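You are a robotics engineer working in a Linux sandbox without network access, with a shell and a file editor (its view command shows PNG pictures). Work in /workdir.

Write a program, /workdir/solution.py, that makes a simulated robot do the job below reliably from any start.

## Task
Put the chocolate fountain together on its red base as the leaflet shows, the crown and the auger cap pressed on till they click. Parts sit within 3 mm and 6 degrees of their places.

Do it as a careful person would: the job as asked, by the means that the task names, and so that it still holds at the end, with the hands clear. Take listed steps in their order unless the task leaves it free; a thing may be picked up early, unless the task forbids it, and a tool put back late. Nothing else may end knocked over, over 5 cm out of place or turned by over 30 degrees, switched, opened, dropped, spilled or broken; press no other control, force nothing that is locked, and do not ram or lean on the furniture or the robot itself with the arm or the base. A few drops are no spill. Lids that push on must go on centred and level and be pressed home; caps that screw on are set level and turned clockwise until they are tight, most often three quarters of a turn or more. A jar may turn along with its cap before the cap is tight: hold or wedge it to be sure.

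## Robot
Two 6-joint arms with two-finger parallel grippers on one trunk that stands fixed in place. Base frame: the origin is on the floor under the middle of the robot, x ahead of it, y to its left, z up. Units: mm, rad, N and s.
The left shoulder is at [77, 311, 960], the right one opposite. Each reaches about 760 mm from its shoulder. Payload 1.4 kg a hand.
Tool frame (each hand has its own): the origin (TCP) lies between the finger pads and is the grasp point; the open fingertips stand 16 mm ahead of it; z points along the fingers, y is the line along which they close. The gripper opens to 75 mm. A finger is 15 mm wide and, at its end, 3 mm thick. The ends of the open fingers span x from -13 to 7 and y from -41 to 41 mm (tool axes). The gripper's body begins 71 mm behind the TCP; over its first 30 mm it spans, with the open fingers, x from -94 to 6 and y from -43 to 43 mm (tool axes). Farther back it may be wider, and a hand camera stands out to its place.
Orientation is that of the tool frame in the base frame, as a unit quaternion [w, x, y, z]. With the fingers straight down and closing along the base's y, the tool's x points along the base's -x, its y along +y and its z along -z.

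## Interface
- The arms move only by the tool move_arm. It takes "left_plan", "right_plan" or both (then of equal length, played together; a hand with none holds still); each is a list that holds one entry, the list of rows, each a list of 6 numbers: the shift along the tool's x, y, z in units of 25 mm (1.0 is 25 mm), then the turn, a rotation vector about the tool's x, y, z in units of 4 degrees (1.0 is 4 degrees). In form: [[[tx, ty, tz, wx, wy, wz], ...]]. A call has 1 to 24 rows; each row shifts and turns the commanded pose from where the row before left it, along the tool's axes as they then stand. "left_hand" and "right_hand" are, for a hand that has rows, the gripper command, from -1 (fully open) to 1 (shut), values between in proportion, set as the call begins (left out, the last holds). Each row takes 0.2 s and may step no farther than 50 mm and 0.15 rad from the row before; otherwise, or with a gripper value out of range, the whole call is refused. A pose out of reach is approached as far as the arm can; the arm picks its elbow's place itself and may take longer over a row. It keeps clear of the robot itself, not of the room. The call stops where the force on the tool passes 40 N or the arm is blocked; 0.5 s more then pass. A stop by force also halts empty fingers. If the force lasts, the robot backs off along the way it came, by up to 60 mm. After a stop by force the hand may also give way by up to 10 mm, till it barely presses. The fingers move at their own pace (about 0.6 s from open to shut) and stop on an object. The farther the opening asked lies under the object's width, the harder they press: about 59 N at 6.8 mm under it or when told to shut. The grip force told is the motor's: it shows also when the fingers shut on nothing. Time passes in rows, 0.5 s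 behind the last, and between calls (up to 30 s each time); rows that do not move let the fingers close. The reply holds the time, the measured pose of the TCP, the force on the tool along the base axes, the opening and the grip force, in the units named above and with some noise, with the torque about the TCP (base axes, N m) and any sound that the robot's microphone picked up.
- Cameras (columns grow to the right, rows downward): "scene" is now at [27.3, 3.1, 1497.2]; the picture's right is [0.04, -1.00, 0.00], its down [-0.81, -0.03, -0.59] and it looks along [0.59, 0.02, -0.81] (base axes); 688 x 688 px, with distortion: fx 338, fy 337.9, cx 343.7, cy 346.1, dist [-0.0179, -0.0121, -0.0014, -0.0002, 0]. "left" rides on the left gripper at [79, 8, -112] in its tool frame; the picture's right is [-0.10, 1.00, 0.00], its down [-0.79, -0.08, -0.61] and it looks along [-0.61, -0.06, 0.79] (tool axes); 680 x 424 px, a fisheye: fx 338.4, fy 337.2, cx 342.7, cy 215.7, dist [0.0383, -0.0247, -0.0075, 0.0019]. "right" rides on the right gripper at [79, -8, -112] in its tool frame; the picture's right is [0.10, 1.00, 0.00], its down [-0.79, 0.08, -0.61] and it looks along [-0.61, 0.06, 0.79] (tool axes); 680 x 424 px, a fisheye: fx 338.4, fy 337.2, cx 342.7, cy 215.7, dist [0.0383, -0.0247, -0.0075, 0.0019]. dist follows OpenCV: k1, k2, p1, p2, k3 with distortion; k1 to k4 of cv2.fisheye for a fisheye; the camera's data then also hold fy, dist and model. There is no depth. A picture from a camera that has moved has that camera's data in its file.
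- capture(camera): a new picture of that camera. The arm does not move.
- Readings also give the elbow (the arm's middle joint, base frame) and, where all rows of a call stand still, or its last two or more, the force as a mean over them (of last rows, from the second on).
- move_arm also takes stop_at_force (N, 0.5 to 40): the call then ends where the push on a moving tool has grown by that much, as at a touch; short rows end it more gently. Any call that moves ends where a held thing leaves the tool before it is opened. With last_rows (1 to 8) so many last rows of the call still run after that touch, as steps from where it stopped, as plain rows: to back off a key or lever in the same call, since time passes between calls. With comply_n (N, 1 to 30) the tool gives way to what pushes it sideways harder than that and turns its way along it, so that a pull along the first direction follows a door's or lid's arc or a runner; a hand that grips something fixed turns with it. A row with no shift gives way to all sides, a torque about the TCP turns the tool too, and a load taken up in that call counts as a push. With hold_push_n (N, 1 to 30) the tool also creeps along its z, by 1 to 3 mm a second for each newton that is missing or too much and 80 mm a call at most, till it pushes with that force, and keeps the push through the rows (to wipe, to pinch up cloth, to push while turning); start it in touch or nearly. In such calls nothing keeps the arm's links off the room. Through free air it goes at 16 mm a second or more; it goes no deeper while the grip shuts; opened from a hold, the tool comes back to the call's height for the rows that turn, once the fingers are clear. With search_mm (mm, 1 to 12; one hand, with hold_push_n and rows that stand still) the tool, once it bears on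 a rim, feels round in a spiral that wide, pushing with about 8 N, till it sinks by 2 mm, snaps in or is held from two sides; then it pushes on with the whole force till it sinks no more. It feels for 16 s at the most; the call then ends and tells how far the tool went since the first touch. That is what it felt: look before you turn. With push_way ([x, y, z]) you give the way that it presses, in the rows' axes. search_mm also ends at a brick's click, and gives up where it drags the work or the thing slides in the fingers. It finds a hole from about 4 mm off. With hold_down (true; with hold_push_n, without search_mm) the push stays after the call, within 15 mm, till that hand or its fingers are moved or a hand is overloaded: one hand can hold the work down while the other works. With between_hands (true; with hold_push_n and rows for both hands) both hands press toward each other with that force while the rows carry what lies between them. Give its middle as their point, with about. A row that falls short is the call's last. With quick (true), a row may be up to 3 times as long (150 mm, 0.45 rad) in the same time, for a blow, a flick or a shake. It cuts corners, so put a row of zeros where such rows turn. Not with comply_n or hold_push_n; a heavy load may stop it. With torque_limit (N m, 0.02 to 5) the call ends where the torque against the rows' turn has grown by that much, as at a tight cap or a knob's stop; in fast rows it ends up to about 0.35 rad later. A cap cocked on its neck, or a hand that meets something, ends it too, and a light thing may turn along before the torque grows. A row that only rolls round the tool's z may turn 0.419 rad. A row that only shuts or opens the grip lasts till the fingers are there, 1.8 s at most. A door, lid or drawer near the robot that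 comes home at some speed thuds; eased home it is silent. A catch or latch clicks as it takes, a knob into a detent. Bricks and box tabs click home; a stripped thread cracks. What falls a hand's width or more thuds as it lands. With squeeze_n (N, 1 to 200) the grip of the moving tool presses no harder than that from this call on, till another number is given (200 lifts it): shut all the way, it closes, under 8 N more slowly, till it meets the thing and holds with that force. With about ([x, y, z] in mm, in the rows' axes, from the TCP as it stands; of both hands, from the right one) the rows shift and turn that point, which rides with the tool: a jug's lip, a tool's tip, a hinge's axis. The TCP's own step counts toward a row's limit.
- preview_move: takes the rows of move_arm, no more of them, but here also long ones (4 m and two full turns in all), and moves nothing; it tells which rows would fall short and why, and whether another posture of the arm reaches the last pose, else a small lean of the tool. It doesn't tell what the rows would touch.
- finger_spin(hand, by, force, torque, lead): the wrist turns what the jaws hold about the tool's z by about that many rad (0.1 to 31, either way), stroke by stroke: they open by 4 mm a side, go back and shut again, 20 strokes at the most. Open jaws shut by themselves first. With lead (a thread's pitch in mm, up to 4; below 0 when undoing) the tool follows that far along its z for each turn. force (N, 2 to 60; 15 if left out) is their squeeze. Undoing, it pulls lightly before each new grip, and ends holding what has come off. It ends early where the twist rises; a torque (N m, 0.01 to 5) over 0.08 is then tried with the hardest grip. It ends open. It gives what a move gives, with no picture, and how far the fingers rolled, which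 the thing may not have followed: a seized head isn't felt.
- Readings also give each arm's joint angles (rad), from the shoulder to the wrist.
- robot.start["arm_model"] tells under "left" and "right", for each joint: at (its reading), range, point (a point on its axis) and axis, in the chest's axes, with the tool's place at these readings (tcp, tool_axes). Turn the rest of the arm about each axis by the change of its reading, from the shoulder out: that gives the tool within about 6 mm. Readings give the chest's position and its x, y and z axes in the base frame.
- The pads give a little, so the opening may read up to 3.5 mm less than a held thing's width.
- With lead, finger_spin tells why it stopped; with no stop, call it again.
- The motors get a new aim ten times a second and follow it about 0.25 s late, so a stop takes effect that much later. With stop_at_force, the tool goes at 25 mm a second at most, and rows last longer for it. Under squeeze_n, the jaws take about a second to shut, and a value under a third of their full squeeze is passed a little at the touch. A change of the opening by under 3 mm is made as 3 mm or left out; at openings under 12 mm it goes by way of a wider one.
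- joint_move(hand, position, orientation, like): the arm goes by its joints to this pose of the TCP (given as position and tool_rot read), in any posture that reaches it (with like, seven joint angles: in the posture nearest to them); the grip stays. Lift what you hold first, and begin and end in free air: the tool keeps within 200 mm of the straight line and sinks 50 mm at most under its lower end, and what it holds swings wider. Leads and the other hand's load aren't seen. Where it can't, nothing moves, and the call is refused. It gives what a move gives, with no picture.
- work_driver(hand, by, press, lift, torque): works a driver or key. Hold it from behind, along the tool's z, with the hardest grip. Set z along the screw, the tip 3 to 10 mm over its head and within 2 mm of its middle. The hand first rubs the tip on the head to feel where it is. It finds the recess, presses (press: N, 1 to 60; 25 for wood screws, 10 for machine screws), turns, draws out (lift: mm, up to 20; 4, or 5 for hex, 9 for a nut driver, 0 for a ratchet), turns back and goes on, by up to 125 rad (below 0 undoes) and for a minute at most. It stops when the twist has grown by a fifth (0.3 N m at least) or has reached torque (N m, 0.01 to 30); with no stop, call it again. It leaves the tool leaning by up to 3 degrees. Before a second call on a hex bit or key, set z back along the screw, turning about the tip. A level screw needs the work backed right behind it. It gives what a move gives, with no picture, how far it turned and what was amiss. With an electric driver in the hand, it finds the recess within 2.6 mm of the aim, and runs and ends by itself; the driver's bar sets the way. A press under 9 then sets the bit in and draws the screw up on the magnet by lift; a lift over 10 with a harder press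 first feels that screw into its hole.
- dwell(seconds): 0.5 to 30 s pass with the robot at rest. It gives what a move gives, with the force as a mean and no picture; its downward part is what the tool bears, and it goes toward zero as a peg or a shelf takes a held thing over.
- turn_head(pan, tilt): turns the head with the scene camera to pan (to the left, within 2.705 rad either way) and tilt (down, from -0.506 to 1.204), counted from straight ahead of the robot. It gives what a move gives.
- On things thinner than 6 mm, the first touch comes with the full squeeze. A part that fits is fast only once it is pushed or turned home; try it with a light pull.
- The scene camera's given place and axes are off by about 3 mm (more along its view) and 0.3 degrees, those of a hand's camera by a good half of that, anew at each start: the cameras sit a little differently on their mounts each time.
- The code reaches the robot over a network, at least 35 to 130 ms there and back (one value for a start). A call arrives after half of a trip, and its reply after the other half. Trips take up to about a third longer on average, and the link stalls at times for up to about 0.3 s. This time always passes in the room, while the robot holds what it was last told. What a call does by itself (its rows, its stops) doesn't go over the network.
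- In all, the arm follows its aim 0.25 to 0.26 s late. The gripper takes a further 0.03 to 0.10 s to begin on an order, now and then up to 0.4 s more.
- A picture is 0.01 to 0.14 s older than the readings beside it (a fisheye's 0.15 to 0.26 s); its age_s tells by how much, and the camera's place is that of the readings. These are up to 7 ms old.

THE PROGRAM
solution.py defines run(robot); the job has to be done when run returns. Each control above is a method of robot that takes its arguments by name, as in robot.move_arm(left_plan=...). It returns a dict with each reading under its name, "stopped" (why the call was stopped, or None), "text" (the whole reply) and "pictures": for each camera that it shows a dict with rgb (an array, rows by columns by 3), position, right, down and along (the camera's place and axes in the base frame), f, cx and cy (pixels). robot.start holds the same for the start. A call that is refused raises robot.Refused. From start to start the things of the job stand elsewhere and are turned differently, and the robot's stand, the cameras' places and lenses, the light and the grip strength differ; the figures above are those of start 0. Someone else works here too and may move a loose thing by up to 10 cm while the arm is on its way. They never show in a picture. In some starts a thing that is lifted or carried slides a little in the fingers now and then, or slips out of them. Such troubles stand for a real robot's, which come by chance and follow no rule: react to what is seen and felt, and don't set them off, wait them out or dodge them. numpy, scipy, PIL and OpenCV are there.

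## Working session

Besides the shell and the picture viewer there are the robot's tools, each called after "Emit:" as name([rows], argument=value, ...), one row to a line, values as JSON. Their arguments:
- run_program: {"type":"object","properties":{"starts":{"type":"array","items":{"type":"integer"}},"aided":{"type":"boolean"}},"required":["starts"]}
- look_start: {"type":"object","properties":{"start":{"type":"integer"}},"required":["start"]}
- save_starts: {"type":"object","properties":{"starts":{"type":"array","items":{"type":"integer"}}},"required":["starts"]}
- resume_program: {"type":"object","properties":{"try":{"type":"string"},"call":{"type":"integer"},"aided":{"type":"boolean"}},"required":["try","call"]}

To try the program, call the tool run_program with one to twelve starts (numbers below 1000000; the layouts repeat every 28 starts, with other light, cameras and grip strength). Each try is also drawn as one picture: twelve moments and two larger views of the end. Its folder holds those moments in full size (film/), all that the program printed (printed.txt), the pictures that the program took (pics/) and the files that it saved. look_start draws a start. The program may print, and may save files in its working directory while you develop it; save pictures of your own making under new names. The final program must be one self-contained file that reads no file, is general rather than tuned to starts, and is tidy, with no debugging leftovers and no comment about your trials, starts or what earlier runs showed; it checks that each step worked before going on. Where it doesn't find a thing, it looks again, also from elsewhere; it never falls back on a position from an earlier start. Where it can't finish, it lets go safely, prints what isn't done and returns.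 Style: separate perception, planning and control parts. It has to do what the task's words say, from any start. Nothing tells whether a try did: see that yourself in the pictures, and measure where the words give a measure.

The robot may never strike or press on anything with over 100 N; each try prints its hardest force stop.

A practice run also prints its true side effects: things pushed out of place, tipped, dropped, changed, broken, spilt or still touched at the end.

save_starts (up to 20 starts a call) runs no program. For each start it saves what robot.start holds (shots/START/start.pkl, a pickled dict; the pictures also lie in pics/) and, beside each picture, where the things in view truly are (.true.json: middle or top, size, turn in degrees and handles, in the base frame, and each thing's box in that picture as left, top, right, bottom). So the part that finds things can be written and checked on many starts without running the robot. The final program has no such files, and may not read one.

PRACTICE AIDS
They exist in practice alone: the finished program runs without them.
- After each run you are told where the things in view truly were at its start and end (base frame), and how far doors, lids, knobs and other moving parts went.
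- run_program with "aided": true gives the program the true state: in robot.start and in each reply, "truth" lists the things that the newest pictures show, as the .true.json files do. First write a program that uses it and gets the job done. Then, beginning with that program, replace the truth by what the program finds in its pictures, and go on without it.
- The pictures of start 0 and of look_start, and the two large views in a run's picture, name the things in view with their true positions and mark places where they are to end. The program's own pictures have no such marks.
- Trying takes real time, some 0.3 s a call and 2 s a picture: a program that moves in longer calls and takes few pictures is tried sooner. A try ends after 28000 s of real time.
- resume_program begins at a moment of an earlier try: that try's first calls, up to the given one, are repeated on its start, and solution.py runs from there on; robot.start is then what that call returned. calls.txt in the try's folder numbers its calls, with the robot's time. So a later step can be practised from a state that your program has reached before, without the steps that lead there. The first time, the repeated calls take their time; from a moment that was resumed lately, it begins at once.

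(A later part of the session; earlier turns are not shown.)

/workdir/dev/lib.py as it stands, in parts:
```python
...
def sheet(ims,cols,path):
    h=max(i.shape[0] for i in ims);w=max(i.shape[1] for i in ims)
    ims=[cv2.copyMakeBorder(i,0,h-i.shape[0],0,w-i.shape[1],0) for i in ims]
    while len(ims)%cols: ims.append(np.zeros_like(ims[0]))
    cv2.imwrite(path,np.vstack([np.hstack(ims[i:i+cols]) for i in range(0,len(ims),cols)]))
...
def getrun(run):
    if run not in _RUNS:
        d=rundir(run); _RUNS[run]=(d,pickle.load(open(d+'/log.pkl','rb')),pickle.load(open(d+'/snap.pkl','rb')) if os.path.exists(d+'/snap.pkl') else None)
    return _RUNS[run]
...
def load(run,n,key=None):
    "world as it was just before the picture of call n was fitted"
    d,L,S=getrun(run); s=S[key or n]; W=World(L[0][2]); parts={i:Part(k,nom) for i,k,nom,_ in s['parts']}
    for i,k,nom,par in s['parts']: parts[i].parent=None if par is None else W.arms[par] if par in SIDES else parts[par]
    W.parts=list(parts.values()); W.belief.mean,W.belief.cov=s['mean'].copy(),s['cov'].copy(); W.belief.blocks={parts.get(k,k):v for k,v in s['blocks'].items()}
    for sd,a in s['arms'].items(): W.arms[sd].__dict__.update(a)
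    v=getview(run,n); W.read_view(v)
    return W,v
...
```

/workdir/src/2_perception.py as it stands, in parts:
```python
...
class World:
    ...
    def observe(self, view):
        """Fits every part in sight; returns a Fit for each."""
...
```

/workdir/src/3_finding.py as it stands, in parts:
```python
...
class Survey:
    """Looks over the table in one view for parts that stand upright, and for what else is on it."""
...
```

```bash
cd /workdir; cat src/1_models.py; cat dev/t_cl3.py dev/t_maps.py
```

```text
# ============================================================== Models

TABLE = 730.0
PEG = 80.0      # how high over the table the auger bears on the base's drive peg

CREASE, SMOOTH, FAINT, UNSEEN = 1, 0, -1, -2


class Shape:
    """A body of revolution about z.

    Its profile runs counter-clockwise through rows (r, z, mark). A CREASE shows as a line from
    any side, a SMOOTH row only as a part of the outline, a FAINT row not at all; behind an
    UNSEEN row, the outline up to the next row is not used either. Showing is the share of the
    lines that is not covered by features which the profile leaves out."""

    def __init__(self, rows, showing=1.0):
        rows, self.showing = np.array(rows, float), showing
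        self.start, self.mark = rows[:, :2], rows[:, 2]
        self.end = np.roll(self.start, -1, 0)
        self.normal = unit((self.end - self.start)[:, ::-1] * [1, -1])
        self.radius, self.height = self.start.max(0)
        stout = np.maximum(self.start, [min(self.radius, 13), -np.inf])
        self.hull = ConvexHull(np.vstack([stout, stout * [-1, 1]])).equations

    def distance(self, points):
        """Roughly how far points are outside the body's convex hull."""
        flat = np.stack([np.hypot(points[..., 0], points[..., 1]), points[..., 2]], -1)
        planes = self.hull[self.hull[:, 0] > -1e-6]
        return (flat @ planes[:, :2].T + planes[:, 2]).max(-1)

    def surface(self, count):
        """Points on the rings of the profile."""
        a = np.linspace(0, 2 * np.pi, count, endpoint=False)
        return np.vstack([np.c_[r * np.cos(a), r * np.sin(a), np.full(count, z)] for r, z in self.start])

    def outline(self, eye, step):
        """Points on the lines that an eye sees, and the lines' directions."""
        far, bearing = np.hypot(eye[0], eye[1]) + 1e-6, np.arctan2(eye[1], eye[0])
        points, tangents = [], []
        for i, (r, z) in enumerate(self.start):
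            if r == 0 or self.mark[i] < SMOOTH:
                continue
            a = np.linspace(0, 2 * np.pi, max(12, int(2 * np.pi * r / step)), endpoint=False)
            before, after = (n[0] * (far * np.cos(a) - r) + n[1] * (eye[2] - z) > 0
                             for n in (self.normal[i - 1], self.normal[i]))
            a = a[(before != after) | (before & (self.mark[i] == CREASE))] + bearing
            points.append(np.c_[r * np.cos(a), r * np.sin(a), np.full(len(a), z)])
            tangents.append(np.c_[-np.sin(a), np.cos(a), 0 * a])
        for start, end, n, mark in zip(self.start, self.end, self.normal, self.mark):
            if n[0] < 0.05 or mark == UNSEEN:
                continue
            grazing = (n[0] * start[0] + n[1] * (start[1] - eye[2])) / (n[0] * far)
            if abs(grazing) >= 1:
                continue
            count = max(1, int(np.linalg.norm(end - start) / step))
            rz = start + ((np.arange(count) + 0.5) / count)[:, None] * (end - start)
            for a in bearing + np.arccos(grazing) * np.array([1, -1]):
                plane = np.array([[np.cos(a), np.sin(a), 0], UP])
                points.append(rz @ plane)
                tangents.append(np.tile(unit(end - start) @ plane, (count, 1)))
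        return np.vstack(points), np.vstack(tangents)

    def hides(self, points, eye, skip=1.5):
        """Which of the points the body hides from the eye."""
        length = np.linalg.norm(eye - points, axis=1, keepdims=True)
        ray = (eye - points) / length
        dr, dz = (self.end - self.start).T
        dz = np.where(np.abs(dz) < 1e-3, 1e-3, dz)
        r0 = self.start[:, 0] + dr / dz * (points[:, 2:] - self.start[:, 1])
        r1 = dr / dz * ray[:, 2:]
        a = np.sum(ray[:, :2] ** 2, 1, keepdims=True) - r1 * r1 + 1e-12
        b = np.sum(points[:, :2] * ray[:, :2], 1, keepdims=True) - r0 * r1
        c = np.sum(points[:, :2] ** 2, 1, keepdims=True) - r0 * r0
        root = np.sqrt(np.maximum(b * b - a * c, 0))
        hidden = np.zeros(len(points), bool)
        for t in ((-b - root) / a, (-b + root) / a):
            share = (points[:, 2:] + t * ray[:, 2:] - self.start[:, 1]) / dz
            hidden |= np.any((root > 0) & (t > skip) & (t < length) & (share >= 0) & (share <= 1), 1)
        return hidden


class OpenFingers:
    """The edges of the fully open fingers that their own camera sees, in the tool frame."""

    showing = 1.0
    OUTER = [(7, 39.65, 13), (7, 41.2, 5), (7, 42.85, -5), (7, 45.05, -15), (7, 49.4, -25), (7, 57.7, -45)]
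    INNER = [(-6.8, 37.5, 13), (-14.3, 37.5, 5), (-24.7, 37.5, -10), (-40.4, 37.5, -35)]

    def outline(self, eye, step):
        points, tangents = [], []
        for edge, sign in itertools.product((self.OUTER, self.INNER), (1, -1)):
            for start, end in itertools.pairwise(np.array(edge) * [1, sign, 1]):
                count = int(np.linalg.norm(end - start) / step)
                points += list(np.linspace(start, end, count, endpoint=False))
                tangents += [unit(end - start)] * count
        return np.array(points), np.array(tangents)


def tier(radius, skirt):
    return Shape([(radius, 0, CREASE)] + [(r, z, SMOOTH) for r, z in skirt] + [
        (21.4, 14.9, CREASE), (21.3, 26.7, CREASE), (18.2, 26.7, CREASE), (18.3, 12.7, SMOOTH),
        (radius - 2, 0, FAINT)])


SHAPES = {
    "base": Shape([(0, 0, SMOOTH), (66.5, 0.5, CREASE), (69.3, 4.3, SMOOTH), (69, 41, SMOOTH),
                   (65.5, 50.5, SMOOTH), (58.8, 55.9, SMOOTH), (56, 57.9, CREASE), (11.7, 58.2, CREASE),
                   (11.4, 70.5, SMOOTH), (3.9, 70.5, FAINT), (3.8, 83.3, SMOOTH), (0, 83.3, SMOOTH)]),
    "basin": Shape([(13.3, 0, FAINT), (58.4, -0.3, SMOOTH), (66, 3.3, SMOOTH), (71.9, 7.6, SMOOTH),
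                    (76.7, 16.8, SMOOTH), (79.9, 29, CREASE), (79.1, 29, FAINT), (68.8, 6.9, CREASE),
                    (59.4, 2, CREASE), (22.1, 1.8, CREASE), (22.2, 12.5, CREASE), (21.7, 29.5, CREASE),
                    (19.4, 29.2, SMOOTH), (18.6, 14, CREASE), (13.2, 12.4, CREASE)], showing=0.9),
    "auger": Shape([(0, 0, SMOOTH), (12.7, 0, CREASE), (12.7, 14.3, FAINT), (5, 14.3, FAINT),
                    (5, 122, FAINT), (4.9, 145.3, CREASE), (3, 145.3, FAINT), (2.9, 157.5, SMOOTH),
                    (0, 157.5, SMOOTH)], showing=0.75),
    "tower": Shape([(17.5, 0, CREASE), (17.5, 42.1, FAINT), (20.9, 42.1, FAINT), (20.9, 45.3, CREASE),
                    (17.5, 45.5, CREASE), (17.5, 133.4, FAINT), (14.9, 133.5, CREASE), (14.9, 0, SMOOTH)]),
    "large tier": tier(54.8, [(50.1, 5.7), (37.8, 11.7)]),
    "medium tier": tier(43.8, [(40.4, 5.9), (32.1, 12.3)]),
    "small tier": tier(33.8, [(31.8, 5.8), (27, 12.3)]),
    "spacer": Shape([(21.8, 0, CREASE), (21.8, 15.5, SMOOTH), (18.5, 15.3, SMOOTH), (18.6, 0.2, CREASE)]),
    "crown": Shape([(21.4, 0, CREASE), (21.5, 10.2, CREASE), (21.8, 13, CREASE), (27.7, 23.5, CREASE),
                    (25.8, 23.4, FAINT), (19.2, 13, CREASE), (15.1, 12.5, CREASE), (15, 10, FAINT),
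                    (18.3, 10, FAINT), (18.3, 0, FAINT)], showing=0.9),
    "cap": Shape([(0, 0, SMOOTH), (10.7, 0, CREASE), (10.7, 18.7, SMOOTH), (7.9, 22.5, SMOOTH),
                  (4.2, 24.6, SMOOTH), (0, 25.2, SMOOTH)]),
    "stand": Shape([(0, 0, SMOOTH), (27.8, 0.2, CREASE), (27.8, 9.5, CREASE), (4, 9.5, UNSEEN),
                    (4, 22, FAINT), (0, 22, SMOOTH)]),
    "fingers": OpenFingers(),
}

# Rings (r, z) on each part's surface, and their colour.
COLOURS = {
    "base": [(69.5, 25, "red"), (63, 53.5, "red"), (40, 58.5, "steel")],
    "basin": [(45, 3, "steel"), (72, 18, "steel")],
    "large tier": [(36, 12.5, "steel"), (46, 8, "steel")],
    "medium tier": [(33, 12.5, "steel")],
    "small tier": [(26, 13, "steel")],
    "crown": [(22, 19, "steel")],
    "spacer": [(22, 8, "dark"), (18.2, 8, "dark")],
    "tower": [(14.5, 122, "dark")],
    "cap": [(10.8, 9, "red"), (5, 24.5, "red")],
    "stand": [(21, 10, "wood")],
}


class Kinematics:
    """A six-joint arm: a vertical axis, three parallel ones, and two that meet in the wrist."""

    STIFFNESS = np.array([80, 80, 80, 12, 12, 12])    # of the joints, in N m per rad

    def __init__(self, model, chest):
        used = [0, 1, 3, 4, 5, 6]
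        self.rest = frame(np.add(model["tcp"], chest),
                          Rotation.from_matrix(np.transpose(model["tool_axes"])).as_matrix())
        self.points = np.array(model["point"])[used] + chest
        axes, along = unit(np.array(model["axis"])[used]), self.rest[:3, 2]
        self.points[4] += axes[4] * np.dot(self.points[5] - self.points[4], axes[4])
        link = unit(self.points[4] - self.points[3])
        sense = np.sign([axes[0] @ UP, 1, 1, 1, axes[4] @ np.cross(axes[1], link), axes[5] @ along])
        self.axes = axes * sense[:, None]
        self.at = np.array(model["at"])[used] * sense
        self.limits = np.sort(np.array(model["range"])[used] * sense[:, None])
        self.foot = self.points[0]
        self.wrist = apply(inverse(self.rest), self.points[4:5])[0]
        outward = np.cross(axes[1], UP)
        self.bearing = np.arctan2(outward[1], outward[0])
        flat = (self.points[:5] - self.foot) @ (UP + 1j * outward)
        self.shoulder, (self.upper, self.lower, self.link) = flat[1], np.diff(flat[1:])
        self.bend_axis = self.rest[:3, :3].T @ self.axes[4]
        self.bend_at = np.arcsin(along @ np.cross(self.axes[4], link))

    def links(self, q):
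        """How each link has moved from its place in the model."""
        change, moved = np.asarray(q) - self.at, [np.eye(4)]
        for i, (axis, point) in enumerate(zip(self.axes, self.points)):
            k, a = skew(axis), change[..., i, None, None]
            rotation = np.eye(3) + np.sin(a) * k + (1 - np.cos(a)) * (k @ k)
            moved.append(moved[-1] @ frame(point - rotation @ point, rotation))
        return np.stack(moved[1:], -3)

    def tool(self, q):
        return self.links(q)[..., 5, :, :] @ self.rest

    def skeleton(self, q):
        """A point on each joint's axis, and the axes."""
        links = self.links(q)
        points = np.einsum("...ijk,ik->...ij", links[..., :3, :3], self.points) + links[..., :3, 3]
        return points, np.einsum("...ijk,ik->...ij", links[..., :3, :3], self.axes)

    def joints(self, pose):
        """The joint angles of a pose, elbow up; NaN where it is too far."""
        wrist = apply(pose, [self.wrist])[..., 0, :] - self.foot
        bearing = np.arctan2(wrist[..., 1], wrist[..., 0])
        outward = np.stack([np.cos(bearing), np.sin(bearing), 0 * bearing], -1)
        plane, pitch_axis, along = UP + 1j * outward, np.cross(UP, outward), pose[..., :3, 2]
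        link = np.sum(along * plane, -1)
        link = link / np.abs(link)
        span = np.sum(wrist * plane, -1) - self.shoulder - link * abs(self.link)
        a, b, c = abs(self.upper), abs(self.lower), np.abs(span)
        with np.errstate(invalid="ignore"):
            upper = span * np.exp(-1j * np.arccos((a * a + c * c - b * b) / (2 * a * c)))
            lower = span * np.exp(1j * np.arccos((b * b + c * c - a * a) / (2 * b * c)))
            pitches = [np.angle(upper / self.upper), np.angle(lower / self.lower), np.angle(link / self.link)]
        link = UP * link.real[..., None] + outward * link.imag[..., None]
        bend_axis = np.cross(pitch_axis, link)
        bend = np.arcsin(np.sum(along * np.cross(bend_axis, link), -1)) - self.bend_at
        rolled = pose[..., :3, :3] @ self.bend_axis
        roll = np.arctan2(np.sum(np.cross(bend_axis, rolled) * along, -1), np.sum(bend_axis * rolled, -1))
        return self.at + np.stack([bearing - self.bearing, pitches[0], pitches[1] - pitches[0],
                                   pitches[2] - pitches[1], bend, roll], -1)

    def margin(self, q):
        """How far a posture is from the joints' ends, a stretched elbow and a flat wrist."""
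        spare = np.array([[0.1, 0.1, 0.45, 0.1, 0.3, 0.1], [0.1, 0.1, 0.3, 0.1, 0.3, 0.1]])
        return np.minimum(q - self.limits[:, 0] - spare[0], self.limits[:, 1] - spare[1] - q).min(-1)

    def torques(self, q):
        """Roughly what the arm's weight loads each joint with, in N m."""
        points, axes = self.skeleton(q)
        centres = np.vstack([(points[1:4] + points[2:5]) / 2, points[5] + 20 * axes[5]])
        weights = -9.81e-3 * np.array([1.3, 1.0, 0.4, 1.0])[:, None] * UP
        carried = np.arange(6)[:, None] <= [1, 2, 3, 5]
        moments = np.cross(centres - points[:, None], weights)
        return np.einsum("jk,jkl,jl->j", carried, moments, axes)

    def levers(self, q):
        """What each joint is loaded with by a newton that pushes the tool up, in N m."""
        points, axes = self.skeleton(q)
        return np.sum(np.cross(self.tool(q)[..., None, :3, 3] - points, UP) * axes, -1) / 1000

    def spring(self, q, force):
        """How far the joints' commands have to lead for the tool to bear down with a force."""
        return -force * self.levers(q) / self.STIFFNESS


def box(xs, ys, zs):
    return np.array(list(itertools.product(xs, ys, zs)), float)


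# The plate that both arms stand on, as the corners of a box.
PLATE = np.array([[-90, -430, 825], [160, 430, 866]])


def hand_pieces(gap):
    """The hand as convex pieces in the tool frame: two fingers, rail, motor, camera, bracket."""
    finger = np.array([(7, 0, 16), (7, 3, 16), (-3, 0, 16), (-3, 3, 16), (-13, 0, 5), (-13, 4, 5),
                       (7, 0, -55), (7, 25, -52), (-64, 0, -47), (-64, 25, -52)]) + [0, gap / 2, 0]
    wide = max(46, gap / 2 + 25)
    return [finger, finger * [1, -1, 1],
            box((-94, 8), (-wide, wide), (-55, -95)), box((-74, -14), (-30, 30), (-95, -190)),
            box((67, 95), (-21, 21), (-100, -130)), box((-14, 70), (-10, 10), (-118, -140))]


def link_balls(kinematics, q):
    """Balls (centres, radii) round the arm from its shoulder to its wrist."""
    joints = kinematics.skeleton(q)[0]
    shares = np.linspace(0, 1, 6)[:, None]
    limbs = [joints[..., i, None, :] * (1 - shares) + joints[..., i + 1, None, :] * shares for i in (1, 2)]
    return np.concatenate(limbs + [joints[..., 4:5, :]], -2), np.r_[[55] * 6, [50] * 6, 58]
from lib import *
T=pickle.load(open('/tmp/T.pkl','rb'))
def cyl(x,y,r,z0,z1): return np.array([(x+r*np.cos(a),y+r*np.sin(a),z) for a in np.arange(8)*np.pi/4 for z in np.arange(z0,z1+1,8)])
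def score(name,W,v):
    px,py,_=T[int(name.split('_')[1].split(':')[0])%28]['pump plunger']
    TRUE={'bar':cyl(px+90,py,15,735,855),'plu':cyl(px,py,3,735,816),'spr':cyl(px-110,py+20,11,740,796)}
    S=Survey(W,v); C=S.clutter()
    miss={k:C.distance(p).max() for k,p in TRUE.items() if S.sees(p).mean()>0.9}
    xs=130+6*np.arange(C.heights.shape[0]); ys=-620+6*np.arange(C.heights.shape[1])
    h=C.heights[(xs<px+170)&(xs>px-150)][:,(ys>py-600)&(ys<py-50)]
    return C,'%s %s ph %d/%d'%(name,' '.join('%s%d'%kv for kv in miss.items() if kv[1]>5),(h>0).sum(),h.max())
if __name__=='__main__':
    Z=pickle.load(open('/tmp/cases.pkl','rb')); ims=[]; out=[]
    for n,W,v in Z:
        if len(sys.argv)>1 and n not in sys.argv[1].split(','): continue
        C,t=score(n,W,v); out.append(t)
        S=Survey(W,v); im=v.rgb[...,::-1].copy(); im[~S.bare_table()]*=[0.6,0.6,1]
        ims+=[cv2.resize(im[200:500,60:630].astype(np.uint8),None,fx=1.2,fy=1.2),clutter_image(W,C)]
    print(len(out),' | '.join(o for o in out if not o.endswith('  ph 0/0')))
    if len(sys.argv)>1: sheet(ims,2,'a.png')
from t_cl3 import *
Z=pickle.load(open('/tmp/cases.pkl','rb')); ims=[]; out=[]
for n,W,v in Z:
    if n.endswith(sys.argv[1]) and n[:2]!='13':
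        C,t=score(n,W,v); out.append(t); im=cv2.resize(clutter_image(W,C),None,fx=2/3,fy=2/3,interpolation=cv2.INTER_AREA); cv2.putText(im,n,(5,230),0,0.6,(255,255,255)); ims.append(im)
print(' | '.join(o for o in out if not o.endswith('  ph 0/0'))); sheet(ims,3,'a.png')
```

```bash
cd /workdir; cat src/4_planning.py
```

```text
# ============================================================== Planning

FINGERTIP = np.array([7.0, 0.0, 16.0])
OPEN = 75.0


@dataclass(frozen=True)
class Step:
    """How a part is gripped and where it belongs."""
    kind: str
    width: float    # of the part where the fingers close on it
    grip: float     # height of the fingertips over the part's foot
    depth: float    # how far they reach past its axis
    tilts: tuple    # of the hand, in degrees, best first
    hover: float    # height of its foot over the table: clear of all that is built,
    gates: dict     # where it meets each part that it fits closely,
    seat: float     # and at rest
    click: float = 0    # about how hard it has to be pressed on, in N

    @property
    def opening(self):
        return np.clip(self.width + 14, 38, OPEN)

    def dislike(self, tilt):
        """What it costs to grip with another tilt than the best."""
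        return 0.5 * np.sqrt(abs(tilt / DEG - self.tilts[0]) / 5)

    def grasp(self, yaw, tilt):
        """The tool's pose in the part's frame; a steep hand takes a tall part higher up."""
        rotation = hand_rotation(yaw, tilt)
        depth = self.depth + np.interp(tilt / DEG, [-30, 0, 45, 75], [-11, -6, 0, 3.5])
        height = self.grip if tilt > 47 * DEG else max(self.grip, SHAPES[self.kind].height - 35)
        height += 10 * max(0, -np.sin(tilt))
        return frame(np.cross(rotation[..., 1], UP) * depth + UP * height - rotation @ FINGERTIP, rotation)


LEAFLET = [
    Step("basin", 43.6, 10, 2, (45, 38, 50), 100, {"base": 70.5}, 58),
    Step("auger", 10, 129, 4, (55, 48, 62, 70), 112, {"base": 83.5}, 72),
    Step("tower", 35, 62, 8, (58, 50, 66, 74), 245, {"auger": 194, "basin": 87.5}, 72),
    Step("large tier", 42.5, 16.5, 1, (54,), 245, {"tower": 192.8}, 105),
    Step("spacer", 43.6, 3, 2, (48, 43), 245, {"tower": 205.5}, 132.5),
    Step("medium tier", 42.5, 16.5, 1, (50, 45, 54), 245, {"tower": 192.8}, 136),
    Step("spacer", 43.6, 3, 2, (48, 43), 245, {"tower": 205.5}, 163.5),
    Step("small tier", 42.5, 16.5, 1, (50, 45, 54), 245, {"tower": 192.8}, 167.5),
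    Step("crown", 56, 15, 1, (50, 45, 54), 245, {"tower": 205.5}, 195.5, click=10),
    Step("cap", 21.2, 6, 3, (48, 43, 38), 245, {"auger": 229.5}, 218, click=12),
]
STEP_OF = {step.kind: step for step in LEAFLET}


def backed_off(tool, distance):
    return frame(tool[..., :3, 3] - distance * tool[..., :3, 2], tool[..., :3, :3])


def raised(pose, height):
    return frame(pose[..., :3, 3] + UP * height, pose[..., :3, :3])


def heading(tool):
    return np.arctan2(tool[..., 1, 2], tool[..., 0, 2])


def carrying(held, spot, yaw, axis=UP):
    """The tool's pose that puts a held part's foot on a spot, with the part along an axis."""
    level = aligning(held[:3, 2], UP)
    rotation = aligning(UP, axis) @ turn(np.multiply.outer(yaw - heading(level), UP)) @ level
    return frame(spot - rotation @ held[:3, 3], rotation)


@functools.cache
def hand_points(gap):
    """Points all over the hand, in the tool frame."""
    points = []
    for piece, spacing in zip(hand_pieces(gap), (8, 8, 16, 24, 12, 16)):
        corners = piece[ConvexHull(piece).simplices]
        shares = np.array([(a, b, 12 - a - b) for a in range(13) for b in range(13 - a)]) / 12
        dense = np.vstack([piece, (shares @ corners).reshape(-1, 3)])
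        points += [piece, dense[np.unique(dense // spacing, axis=0, return_index=True)[1]]]
    return np.vstack(points)


class Obstacles:
    """What one arm has to keep clear of, now or once some parts have moved to other poses."""

    FAR = 60.0

    def __init__(self, world, clutter, arm, ignore=(), moved=None, other_arm=True):
        self.arm, self.clutter = arm, clutter
        poses = {part: world.pose(part) for part in world.parts if part.parent is not arm} | (moved or {})
        self.bodies = [(part.shape, inverse(pose)) for part, pose in poses.items() if part not in ignore]
        self.load = [apply(world.held(part), part.shape.surface(12))
                     for part in world.carried(arm) if part not in ignore]
        self.hulls, self.balls = [], []
        for other in world.arms.values():
            if other_arm and other is not arm:
                self.hulls += [ConvexHull(apply(world.pose(other), piece)).equations
                               for piece in hand_pieces(other.gap)]
                self.balls += zip(*link_balls(other.kinematics, other.q))

    def distance(self, points):
        """From each point to the nearest thing on the table, or to the other arm."""
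        result = np.full(points.shape[:-1], np.inf) if self.clutter is None else self.clutter.distance(points)
        for shape, back in self.bodies:
            own = points @ back[:3, :3].T + back[:3, 3]
            near = np.abs(own - UP * shape.height / 2).max(-1) < max(shape.radius, shape.height / 2) + 2 * self.FAR
            result[near] = np.minimum(result[near], shape.distance(own[near]))
        for planes in self.hulls:
            result = np.minimum(result, (points @ planes[:, :3].T + planes[:, 3]).max(-1) - 10)
        for centre, radius in self.balls:
            result = np.minimum(result, np.linalg.norm(points - centre, axis=-1) - radius - 10)
        return result

    def clearance(self, q, gap, table=True):
        """The room round the arm, its hand and its load in each posture."""
        hand = apply(self.arm.true_tool(q), np.vstack([hand_points(round(gap))] + self.load))
        centres, radii = link_balls(self.arm.kinematics, q)
        plate = np.linalg.norm(np.maximum(PLATE[0] - hand, hand - PLATE[1]).clip(0), axis=-1) - 6
        rooms = [self.distance(hand), plate, self.distance(centres) - radii, centres[..., 2] - radii - TABLE]
        if table:
            rooms.append(hand[..., 2] - TABLE)
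        return np.minimum(np.concatenate(rooms, -1).min(-1), self.FAR)

    def cost(self, tools, gap, room=25, least=4, table=False):
        """How awkward each row of tool poses is; infinite where it is out of reach or too tight."""
        q = self.arm.joints_for(tools)
        margin = np.nan_to_num(self.arm.kinematics.margin(q), nan=-1).min(-1)
        cost, able = np.full(margin.shape, np.inf), margin > 0
        if able.any():
            clearance = self.clearance(q[able], gap, table).min(-1)
            bend = np.abs(np.cos(q[able][..., 4])).max(-1)
            cost[able] = np.where(clearance < least, np.inf, 6 * (1 - clearance / room).clip(0) ** 2
                                  + 2 * (1 - margin[able] / 0.3).clip(0) ** 2 + bend ** 2)
        return cost


@dataclass
class Transfer:
    """Which hand takes a part and how, and where on the table it sets it down if not on the stack."""
    cost: float
    part: Part
    step: Step
    side: str
    tilt: float
    yaw: float
    stopover: np.ndarray = None


class Planner:
    """Chooses grips, viewpoints and paths."""

    YAWS = np.arange(-150, 151, 6) * DEG
    STEEP = (36, 20, 0, -18, -30)
    APPROACH = 45
    TIGHT = 4       # the cost from which a grip is worth avoiding
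    EDGE = 120      # how near the table's edge a load is better not lifted high

    def __init__(self, world):
        self.world, self.clutter = world, None
        self.tried = []     # the transfers that have been begun

    def obstacles(self, side, **options):
        return Obstacles(self.world, self.clutter, self.world.arms[side], **options)

    @staticmethod
    def parked(side):
        outward = 1 if side == "left" else -1
        return frame([320, 450 * outward, 1010], hand_rotation(-10 * DEG * outward, 22 * DEG))

    def before(self, grasp):
        """Where the hand waits before it goes in for a grasp."""
        return raised(backed_off(grasp, self.APPROACH), 10)

    def lookouts(self, part, step, grasp):
        """Poses, best first, for a look at a part from where the hand cannot meet it, were it moved."""
        before = self.before(grasp)
        top = apply(self.world.pose(part), part.shape.surface(8))[:, 2].max()
        rise = top + 10 - apply(before, hand_points(round(step.opening)))[:, 2].min()
        return [raised(before, rise), before] if rise > 5 else [before]

    def grasp_costs(self, side, part, step, grasps, moved=None):
        """What it costs to reach for a part with each of some tool poses."""
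        beneath = [part.parent, *self.world.carried(part.parent)] if isinstance(part.parent, Part) else []
        return self.obstacles(side, ignore=[part, *beneath], moved=moved).cost(
            np.stack([self.before(grasps), grasps, raised(grasps, self.APPROACH)], 1), step.opening)

    def place_costs(self, side, part, step, stack, held):
        """For each yaw, what it costs to lower a held part on to the stack and to watch that."""
        foot = self.world.pose(stack[0])[:3, 3]
        seated = carrying(held, foot + UP * step.seat, self.YAWS)
        tools = np.stack([raised(seated, step.hover - step.seat + 5), seated, backed_off(seated, 60)], 1)
        own = self.obstacles(side, ignore=[part, *stack], other_arm=False).cost(tools, step.opening)
        own += self.press_cost(self.world.arms[side], seated, step.click)
        views, costs = self.watch_costs(opposite(side), step, foot, ignore=[part], other_arm=False)
        return own + np.minimum((costs + self.parallax_cost(side, self.YAWS[:, None], heading(views))).min(1), 12)

    @staticmethod
    def press_cost(arm, tools, force):
        """Grows as the command has to lead so far that the robot would take the arm to be blocked."""
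        q = np.nan_to_num(arm.joints_for(tools))
        lead = np.linalg.norm((arm.true_tool(q + arm.kinematics.spring(q, force)) - arm.true_tool(q))[:, :3, 3], axis=1)
        return ((lead - 70) / 12).clip(0) ** 2

    @staticmethod
    def parallax_cost(side, yaw, watcher_yaw):
        apart = (yaw - watcher_yaw) * (1 if side == "right" else -1)
        return ((apart - 105 * DEG) / (30 * DEG)) ** 2

    def viewpoints(self, side, target, distances, elevations):
        """Tool poses from which the hand's camera has a target in front of its fingers."""
        distance, elevation, yaw = box(distances, np.multiply(elevations, DEG), self.YAWS[::2]).T
        rotation = hand_rotation(yaw, 62 * DEG - elevation)
        eye = target - distance[:, None] * hand_rotation(yaw, 90 * DEG - elevation)[..., 2]
        return frame(eye - rotation @ self.world.arms[side].mount[:3, 3], rotation), distance, elevation

    def watch_costs(self, side, step, foot, **options):
        target = foot + UP * (np.mean(list(step.gates.values())) + step.seat + step.grip) / 2
        tools, distance, elevation = self.viewpoints(side, target, (250, 290, 340, 400), (12, 20, 28, 36))
        costs = self.obstacles(side, **options).cost(tools[:, None], OPEN, room=45, least=25, table=True)
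        return tools, costs + (distance - 250) / 100 + np.abs(elevation - 20 * DEG) / (20 * DEG)

    def watch(self, side, step, foot):
        """Poses, best first, from which a hand can watch the other one at work over a foot."""
        holder = self.world.arms[opposite(side)]
        tools, costs = self.watch_costs(side, step, foot)
        costs += self.parallax_cost(holder.side, heading(self.world.pose(holder)), heading(tools))
        return ranked(tools, costs)

    def overlook(self, side, target, yaw):
        """Poses, best first, that look down on a target from a safe height, at about a yaw."""
        tools, distance, elevation = self.viewpoints(side, target, (330, 390, 450), (40, 50, 60))
        costs = self.obstacles(side).cost(tools[:, None], OPEN, room=60, least=50, table=True)
        return ranked(tools, costs + (distance - 330) / 100 + ((heading(tools) - yaw) / (30 * DEG)) ** 2)

    def grips(self, part, step, tilts, moved=None):
        """Yields, for each hand and tilt, the best way there is to take a part."""
        for tilt, side in itertools.product(np.multiply(tilts, DEG), SIDES):
            costs = self.grasp_costs(side, part, step, self.world.pose(part) @ step.grasp(self.YAWS, tilt), moved)
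            if np.isfinite(costs).any():
                yield Transfer(costs.min(), part, step, side, tilt, self.YAWS[costs.argmin()])

    def transfers(self, part, step, stack):
        """Ways to bring a part to the stack with one grip."""
        options = list(self.grips(part, step, step.tilts))
        for option in options:
            held = inverse(step.grasp(0, option.tilt))
            option.cost += self.place_costs(option.side, part, step, stack, held).min() + step.dislike(option.tilt)
        return [option for option in options if option.cost < np.inf]

    def handy_spots(self, part, step, stack, moved=None):
        """Free spots on the table, and what it will cost to take a part from each to the stack."""
        spots = box(np.arange(280, 640, 24), np.arange(-400, 401, 24), [TABLE])
        foot = self.world.pose(stack[0])[:3, 3]
        room = np.minimum(self.clutter.free_round(spots), self.world.room(spots))
        room = np.minimum(room, np.linalg.norm(spots - foot, axis=1) - SHAPES["basin"].radius) - part.shape.radius
        order = np.argsort(-np.minimum(room, 45) + 0.03 * np.linalg.norm(spots - [400, 0, TABLE], axis=1))[:40]
        spots, room = spots[order[room[order] > 8]], room[order[room[order] > 8]]
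        tilt, costs = step.tilts[0] * DEG, np.full(len(spots), np.inf)
        for side in SIDES if len(spots) else ():
            onward = self.place_costs(side, part, step, stack, inverse(step.grasp(0, tilt))).min()
            takes = [self.grasp_costs(side, part, step, frame(spot) @ step.grasp(self.YAWS[::2], tilt), moved).min()
                     for spot in spots]
            costs = np.minimum(costs, np.add(takes, onward))
        return spots, costs + 3 * (1 - room / 30).clip(0) ** 2

    def set_down(self, side, part, step, held, spots, costs):
        """The best of the spots for a held part: its cost, and the tool's pose there."""
        best = np.inf, None
        for i in np.argsort(costs):
            if costs[i] >= best[0]:
                break
            tools = carrying(held, spots[i], self.YAWS)
            total = costs[i] + self.grasp_costs(side, part, step, tools)
            if total.min() < best[0]:
                best = total.min(), tools[total.argmin()]
        return best

    def relays(self, part, step, stack, moved=None):
        """Ways to move a part to a spot from which one grip brings it to the stack."""
        options = list(self.grips(part, step, step.tilts[:1] + self.STEEP))
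        spots, costs = self.handy_spots(part, step, stack, moved) if options else (None, None)
        for option in options:
            held = inverse(step.grasp(0, option.tilt))
            cost, tool = self.set_down(option.side, part, step, held, spots, costs)
            option.cost += cost + 2 + step.dislike(option.tilt)
            option.stopover = None if tool is None else (tool @ held)[:3, 3]
        return [option for option in options if option.cost < np.inf]

    def rescues(self, part, step, stack, moved):
        """Ways to get a part out now that will be shut in once other parts have moved."""
        later = np.inf
        for option in self.grips(part, step, step.tilts + self.STEEP, moved):
            later = min(later, option.cost)
            if later < self.TIGHT:
                return []
        if all(option.cost > later - 1 for option in self.grips(part, step, step.tilts[:1] + self.STEEP)):
            return []
        return self.relays(part, step, stack, moved)

    def novel(self, options):
        """The options, best first; one that was tried in vain counts as worse."""
        def cost(option):
            same = [old for old in self.tried if (old.part, old.side) == (option.part, option.side)]
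            return option.cost + sum(0.4 + 1.2 * (old.tilt == option.tilt) for old in same)
        return sorted(options, key=cost)

    def next_transfers(self, loose, stack, look_ahead):
        """Yields what to carry next, best first: a part that the stack would shut in, or else the next part."""
        steps, base, moved = LEAFLET[len(stack) - 1:], self.world.pose(stack[0]), {}
        known = [(part, step) for part, step in zip(loose, steps) if part in self.world.parts]
        for part, step in known if look_ahead else ():
            if moved:
                yield from self.novel(self.rescues(part, step, stack, moved))
            moved[part] = raised(base, step.seat)
        parts = [part for part, step in known if step.kind == steps[0].kind]
        parts = [part for part in parts if part.parent is stack[0]] or parts
        direct = self.novel(option for part in parts for option in self.transfers(part, steps[0], stack))
        yield from (option for option in direct if option.cost < self.TIGHT + 1)
        relays = [option for part in parts for option in self.relays(part, steps[0], stack)]
        yield from self.novel(relays + [option for option in direct if option.cost >= self.TIGHT + 1])

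    @staticmethod
    def routes(arm, ends):
        """Yields lists of postures that lead from one to another: straight, or by way of higher ones."""
        yield ends
        tools = arm.true_tool(ends)
        inward = unit((arm.kinematics.foot - tools[:, :3, 3]) * [1, 1, 0])
        for height, pull in itertools.product((840, 900, 960, 1020, 1070), (0, 70, 140, 220, -80)):
            places = np.c_[tools[:, :2, 3], np.maximum(tools[:, 2, 3], height)] + pull * inward
            vias = arm.joints_for(frame(places, tools[:, :3, :3]))
            able = np.nan_to_num(arm.kinematics.margin(vias), nan=-1) > 0
            for used in ([0], [1], [0, 1]):
                if able[used].all():
                    yield np.vstack([ends[:1], vias[used], ends[1:]])

    def paths(self, side, goal, gap):
        """Yields free paths to a tool pose as lists of postures, first the short ones that keep a load over the table."""
        arm, obstacles = self.world.arms[side], self.obstacles(side)
        ends = np.array([arm.q, arm.joints_for(goal)])
        if not np.isfinite(ends).all():
            return
        start, end_rooms, loaded = arm.true_tool(arm.q), obstacles.clearance(ends, gap), self.world.carried(arm)
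        routes, candidates = list(self.routes(arm, ends)), []
        if loaded and self.clutter.inland(start[:3, 3]) < self.EDGE:
            for via in arm.joints_for(frame(start[:3, 3] + box((50, 100), (-50, 0, 50), [20]), start[:3, :3])):
                if arm.kinematics.margin(via) > 0:
                    routes += [np.vstack([arm.q, route]) for route in self.routes(arm, np.array([via, ends[1]]))]
        for route in routes:
            q = np.vstack([np.linspace(a, b, 2 + int(np.abs(b - a).max() / 0.035))[1:]
                           for a, b in itertools.pairwise(route)])
            places = arm.true_tool(q)[:, :3, 3]
            steps = np.linalg.norm(np.diff(np.vstack([start[:3, 3], places]), axis=0), axis=1)
            risk = ramp(self.clutter.inland(places), self.EDGE, 0) * ramp(places[:, 2] - TABLE, 60, 180) if loaded else 0
            candidates.append((np.sum(steps * (1 + 4 * risk)), q, np.cumsum(steps)))
        candidates.sort(key=lambda candidate: candidate[0])
        for room in (30, 16, 9):
            for _, q, run in candidates:
                needed = np.minimum(end_rooms[0] + 0.2 * run, end_rooms[1] + 0.2 * (run[-1] - run)) - 4
                needed = np.minimum(needed, room)
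                if all(np.all(obstacles.clearance(q[some], gap) >= needed[some])
                       for some in (slice(2, None, 8), slice(None))):
                    yield q


def opposite(side):
    return SIDES[1 - SIDES.index(side)]


def ranked(poses, costs):
    order = np.argsort(costs)
    return poses[order[np.isfinite(costs[order])]]
```

```bash
cd /workdir; cat src/5_control.py; cat dev/sum.sh
```

```text
# ============================================================== Control

class Trouble(Exception):
    """Something did not go as planned."""


class NoPath(Trouble):
    """A move was not begun, as there is no way to its goal."""


class Eyes:
    """Takes pictures and fits the world to them."""

    def __init__(self, robot, world):
        self.robot, self.world = robot, world

    def picture(self, camera):
        view = View(camera, self.robot.capture(camera=camera)["pictures"][camera])
        self.world.read_view(view)
        return view

    def recognise(self, views):
        """The parts that the views show where they are expected."""
        return {part for view in views for part, fit in self.world.observe(view).items() if fit.good}

    def look(self, *cameras):
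        return self.recognise([self.picture(camera) for camera in cameras])


class Arm:
    """Moves an arm's tool to true poses.

    Every move starts from the reading, so that repeating it takes up what the soft joints left."""

    STILL = [0.0] * 6

    def __init__(self, robot, world, planner, side):
        self.robot, self.world, self.planner, self.side = robot, world, planner, side
        self.state = world.arms[side]
        self.lead = np.zeros(6)     # how far the joints' commands have got ahead since the arm last travelled
        self.opening = OPEN         # what the fingers were last opened to
        self.snapped = False

    @property
    def pose(self):
        return self.world.pose(self.state)

    @staticmethod
    def rows_through(poses):
        steps = inverse(poses[:-1]) @ poses[1:]
        return np.c_[steps[:, :3, 3] / 25, rotvec(steps[:, :3, :3]) / (4 * DEG)].tolist()

    def commands(self, postures, stride):
        """The commanded poses, one to a row, that lead through the postures; slower at both ends."""
        poses = self.state.kinematics.tool(np.vstack([self.state.q, postures]) + self.lead) @ self.state.leftover
        places, rotations = poses[:, :3, 3], Rotation.from_matrix(poses[:, :3, :3])
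        lengths = np.maximum(np.linalg.norm(np.diff(places, axis=0), axis=1),
                             300 * (rotations[:-1].inv() * rotations[1:]).magnitude()) + 1e-6
        run, marks = np.r_[0, np.cumsum(lengths)], [0]
        while marks[-1] < run[-1]:
            marks.append(marks[-1] + min(stride, 9 + 0.45 * min(marks[-1], run[-1] - marks[-1])))
        marks = np.minimum(np.array(marks) * run[-1] / marks[-1], run[-1])
        return frame(interp1d(run, places, axis=0)(marks), Slerp(run, rotations)(marks).as_matrix())

    def send(self, rows, opening=None):
        """Plays rows, and lets the arm come to rest."""
        rows = rows + [self.STILL] * 2
        options = {} if opening is None else {self.side + "_hand": 1 - 2 * opening / OPEN}
        self.opening = opening or self.opening
        for first in range(0, len(rows), 24):
            try:
                reply = self.robot.move_arm(**{self.side + "_plan": [rows[first:first + 24]]}, **options)
            except self.robot.Refused as refusal:
                raise Trouble(f"the {self.side} arm refused to move: {refusal}") from refusal
            self.world.read(reply)
            self.snapped |= any(word in line for line in reply["text"].splitlines() if "heard" in line
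                                for word in ("snap", "click"))
            if reply["stopped"] or "out of reach" in reply["text"]:
                self.lead = np.zeros(6)     # the robot has dropped its command
                raise Trouble(f"the {self.side} arm stopped short: {reply['stopped'] or 'out of reach'}")

    def allows(self, poses):
        """Whether the robot itself finds that it can go through the poses."""
        rows = self.rows_through(poses[np.r_[0:len(poses) - 1:1 + len(poses) // 23, -1]])
        try:
            return "every row is in reach" in self.robot.preview_move(**{self.side + "_plan": [rows]})["text"]
        except self.robot.Refused:
            return False

    def travel(self, goals, opening=None):
        """Goes by a free path to the first of the poses that it can get to."""
        self.lead = np.zeros(6)
        for goal in goals:
            for path in itertools.islice(self.planner.paths(self.side, goal, max(self.state.gap, opening or 0)), 4):
                poses = self.commands(path, 34)
                if self.allows(poses):
                    return self.send(self.rows_through(poses), opening)
        raise NoPath(f"the {self.side} arm finds no free path")

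    def park(self):
        parked = self.planner.parked(self.side)
        if np.linalg.norm(self.pose[:3, 3] - parked[:3, 3]) > 40:
            self.travel([parked])

    def shift(self, change):
        """Moves the joints' commands by a change, in a straight line."""
        command = self.state.q + self.lead + change
        self.send(self.rows_through(self.commands(self.state.q + change, 15)))
        self.lead = command - self.state.q

    def way_to(self, pose):
        change = self.state.joints_for(pose) - self.state.q
        if not np.isfinite(change).all():
            raise Trouble(f"the {self.side} arm cannot reach that far")
        return change

    def reach(self, pose):
        self.shift(self.way_to(pose))

    def settle(self, pose, tolerance):
        """Moves till the tool is within the tolerance of a pose."""
        for _ in range(5):
            if np.abs(apply(inverse(pose) @ self.pose, [[0, 0, 0], [0, 0, -60]])).max() < tolerance:
                break
            self.reach(pose)

    def press(self, pose, forces):
        """Bears straight down at a pose with growing force till something snaps, and lets up again."""
        start = self.state.q + self.lead
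        try:
            for force in forces:
                spring = self.state.kinematics.spring(self.state.q, force - self.state.push)
                self.state.push = force
                self.shift(0.6 * self.way_to(pose) + spring)
                if self.snapped:
                    break
        finally:
            self.state.push = 0.0
            self.shift(start - self.state.q - self.lead)

    def grip(self, opening):
        self.send([self.STILL] * 2, opening)

    def wait(self, seconds):
        self.world.read(self.robot.dwell(seconds=seconds))


class Hand(Arm):
    """Takes parts and lowers them along lines.

    A line is a function that gives the latest estimate of a frame at the table's height, with z along the line."""

    def __init__(self, robot, world, planner, eyes, side):
        super().__init__(robot, world, planner, side)
        self.eyes = eyes
        self.stall = 0.0    # how far the hand was told to go down since it last did

    @property
    def part(self):
        return next(iter(self.world.carried(self.state)), None)

    def aim_at(self, part):
        view = self.eyes.picture(self.side)
        if part not in self.eyes.recognise([view]):
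            self.world.loosen(part, ON_TABLE)
            if part not in self.eyes.recognise([view]):
                self.world.miss(part)
                raise Trouble(f"the {part.kind} is not where it was")

    def pick(self, transfer):
        part, step, planner = transfer.part, transfer.step, self.planner

        def grasp():
            return self.world.pose(part) @ step.grasp(transfer.yaw, transfer.tilt)

        self.travel(planner.lookouts(part, step, grasp()), step.opening)
        planner.tried.append(transfer)
        self.aim_at(part)
        self.settle(planner.before(grasp()), 2.5)
        self.close_on(part, step, grasp)

    def close_on(self, part, step, grasp):
        """Goes in along the fingers to the latest estimate of a grasp, and grips the part."""
        self.reach(backed_off(grasp(), 14))
        self.aim_at(part)
        self.settle(raised(grasp(), 1), 1.5)
        self.settle(grasp(), 0.9)
        self.grip(0)
        if not -5 < self.state.gap - step.width < 3:
            self.world.loosen(part, ON_TABLE)
            raise Trouble(f"the fingers missed the {part.kind}")
        self.world.take(part, self.state)

    def inspect(self, *others, afresh=False):
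        """Finds how the held part sits in the fingers; returns all parts that were seen."""
        part, views = self.part, [self.eyes.picture(camera) for camera in (self.side, *others)]
        self.world.loosen(part, HELD_CREEP)
        seen = set() if afresh else self.eyes.recognise(views[:1])
        if part not in seen:
            self.world.retake(part, views)
            seen = self.eyes.recognise(views[:1])
        if part not in seen:
            self.world.take(part, self.state, doubt=3)
            seen = self.eyes.recognise(views[:1])
        seen |= self.eyes.recognise(views[1:])
        if part not in seen:
            raise Trouble(f"the {part.kind} does not show between the fingers")
        return seen

    def grip_height(self):
        """How far up the held part the fingers are."""
        return inverse(self.world.held(self.part))[2, 3]

    def standing(self, line):
        """How far up the line the held part's foot is, and how far beside it."""
        x, y, z = (inverse(line()) @ self.world.pose(self.part))[:3, 3]
        return z, np.hypot(x, y)

    def steer(self, line, drop):
        """Moves the held part down by drop, and on to the line."""
        pose, height = self.world.pose(self.part), self.standing(line)[0]
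        lean = np.cross(pose[:3, 2], line()[:3, 2])
        righting = turn(lean * ramp(np.linalg.norm(lean), 0.4 * DEG, 1.2 * DEG))
        self.reach(frame(apply(line(), [UP * (height - drop)])[0], righting) @ frame(-pose[:3, 3]) @ self.pose)
        sunk = height - self.standing(line)[0]
        self.stall = 0.0 if drop > 0 and sunk > max(1, 0.6 * drop) else max(0.0, self.stall + drop - sunk)

    def glide(self, line, height):
        """Moves the held part up or down the line to about a height, unless it lands on something."""
        for _ in range(14):
            over = self.standing(line)[0] - height
            if abs(over) < 3 or over > 0 and self.stall > 12:
                break
            self.steer(line, np.clip(0.9 * over, -25, 25))

    def ease(self, line):
        """Takes back most of the push that has built up."""
        if self.stall > 4:
            self.steer(line, 2 - self.stall)
        self.stall = 0.0

    def thread(self, line, gate, watch):
        """Brings the held part's foot past a narrow fit, starting anew where it lands on a rim."""
        for attempt in range(6):
            self.glide(line, gate + 8)
            watch(afresh=attempt > 0)
            for _ in range(14):
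                height, aside = self.standing(line)
                over = height - gate
                if over < -2.5:
                    return
                if self.stall > 10:
                    break
                lined_up = aside < 0.6 and over < 3.5 or over < -0.8
                self.steer(line, over + 4 if lined_up else np.clip(over - 1.5, 0.5, 4))
                if attempt:
                    watch()
            self.ease(line)
            self.steer(line, -6)
        raise Trouble(f"the {self.part.kind} does not find its way on")

    def sink(self, line, seat, watch):
        """Lowers the held part till it rests; returns whether that is at its seat."""
        for patience in (12, 20, 35):
            for _ in range(24):
                over = self.standing(line)[0] - seat
                if over < -2 or over < 2.5 and self.stall > 4:
                    return True
                if self.stall > patience:
                    break
                self.steer(line, np.clip(0.8 * over - 1, 4, 8 if self.stall > 6 else 25))
            self.ease(line)
            watch(afresh=True)
        return False

    def rock(self, line, drop):
        """Like steer, for a part that is fixed to the auger and so turns about the drive peg."""
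        place, height = self.world.pose(self.part)[:3, 3], self.standing(line)[0]
        pivot, goal = apply(line(), [UP * PEG, UP * (height - drop)])
        self.reach(frame(goal, aligning(place - pivot, goal - pivot)) @ frame(-place) @ self.pose)

    def centre(self, line, watch):
        """Shifts the seated part on to the line, as far as its play allows."""
        move, looks, tolerance = (self.rock, 6, 0.5) if self.part.kind == "cap" else (self.steer, 2, 0.7)
        rest = None
        for _ in range(looks):
            watch()
            rest = rest or self.standing(line)[0] - 0.3
            if self.standing(line)[1] < tolerance:
                break
            for _ in range(3):
                move(line, self.standing(line)[0] - rest)
                if self.standing(line)[1] < 0.7 * tolerance:
                    break

    def release(self, pose, parent):
        """Lets go of the held part, which is to come to rest at a pose, and backs off."""
        start, part = self.pose, self.part
        self.world.put(part, pose, SETTLING, parent)
        self.grip(STEP_OF[part.kind].opening)
        self.reach(backed_off(start, 60))
#!/bin/bash
# sum.sh run-prefix : the key lines of each try
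for d in /workdir/runs/$1*; do echo "== $(basename $d)"; grep -E "TROUBLE|REGRIP|NOT |RELAY|!!|Traceback|Error|sunk False|FOUND" $d/trace.txt | tail -n +2 | grep -v "heard: snap'\]\|FOUND stn [-0-9,]*$\|TROUBLE in send" | sed 's/TROUBLE in/T:/; s/move_arm stopped in//' | awk '!s[substr($0,index($0," "))]++' | cut -c1-${2:-100}; done
```

```bash
cd /workdir/dev; export OMP_NUM_THREADS=1 OPENBLAS_NUM_THREADS=1; ./sum.sh 026 110; cat > t56.py <<'E'
from lib import *
d,L,S=getrun('026_start56')
print(S.keys())
W,v=load('026_start56',6)
W.observe(v)
Sv=Survey(W,v)
b=ndimage.binary_opening(Sv.colours['bare']>0.5,np.ones((3,3)))
st,c=ndimage.label(b)
cl=ndimage.mean(v.smooth.max(2)>Sv.CLIPPED,st,np.arange(1,c+1)); sz=np.bincount(st.ravel())[1:]
for i in np.argsort(-sz)[:8]: print(i,sz[i],cl[i],np.median(v.rgb[st==i+1],0),ndimage.center_of_mass(st==i+1))
im=v.rgb[...,::-1].copy(); im[~b]*=[0.6,0.6,1]
im2=v.rgb[...,::-1].copy(); im2[v.smooth.max(2)>Sv.CLIPPED]*=[1,0.6,0.6]
sheet([cv2.resize(i[200:520,60:630].astype(np.uint8),None,fx=1.5,fy=1.5) for i in (im,im2)],1,'a.png')
E
python t56.py; ls /tmp/cases.pkl /tmp/T.pkl; ls ../shots | wc -l; grep -n cases.pkl *.py | head
```

```text
== 026_start55
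[30] T: aim_at : the basin is not where it was
[33] FOUND bsn 497,318,730
[671] REGRIP 3.1,-0.8
[694] REGRIP 3.0,-0.5
[718] REGRIP 3.0,-0.6
[753] REGRIP 3.4,1.4
== 026_start56
ValueError: No points given
== 026_start57
[27] PICK cap 618,-16,730 right tilt 36 yaw 48 cost 6.3 RELAY to 448,-208,730
[67] FOUND cap 448,-208,730
[716] REGRIP 3.1,-1.5
[741] REGRIP 3.2,-1.2
[771] REGRIP 2.3,-1.6
== 026_start58
[58] T: mount : the fountain is not where it was
[64] FOUND bas 569,44,730
[656] PICK cap 612,-62,730 right tilt 48 yaw 78 cost 5.5 RELAY to 424,-40,730
[696] FOUND cap 424,-40,730
== 026_start59
== 026_start60
== 026_start61
[391]    !!  row 9 (right hand): the held thing left the tool; the commanded pose is now the measured one ['he
[396] FOUND cap 444,-39,730 med 467,-98,730
== 026_start62
[670] REGRIP 1.7,2.8
[715] REGRIP 2.3,2.5
[740] REGRIP 3.0,2.2
[785] REGRIP 3.1,2.2
== 026_start63
[435] T: aim_at : the spacer is not where it was
[438] FOUND spa 449,324,730
== 026_start64
== 026_start65
== 026_start66
dict_keys([5])
/tmp/T.pkl
/tmp/cases.pkl
68
t_cl3.py:13:    Z=pickle.load(open('/tmp/cases.pkl','rb')); ims=[]; out=[]
t_maps.py:2:Z=pickle.load(open('/tmp/cases.pkl','rb')); ims=[]; out=[]Traceback (most recent call last):
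  File "/workdir/dev/t56.py", line 4, in <module>
    W,v=load('026_start56',6)
        ~~~~^^^^^^^^^^^^^^^^^
  File "/workdir/dev/lib.py", line 48, in load
    d,L,S=getrun(run); s=S[key or n]; W=World(L[0][2]); parts={i:Part(k,nom) for i,k,nom,_ in s['parts']}
                         ~^^^^^^^^^^
KeyError: 6
```

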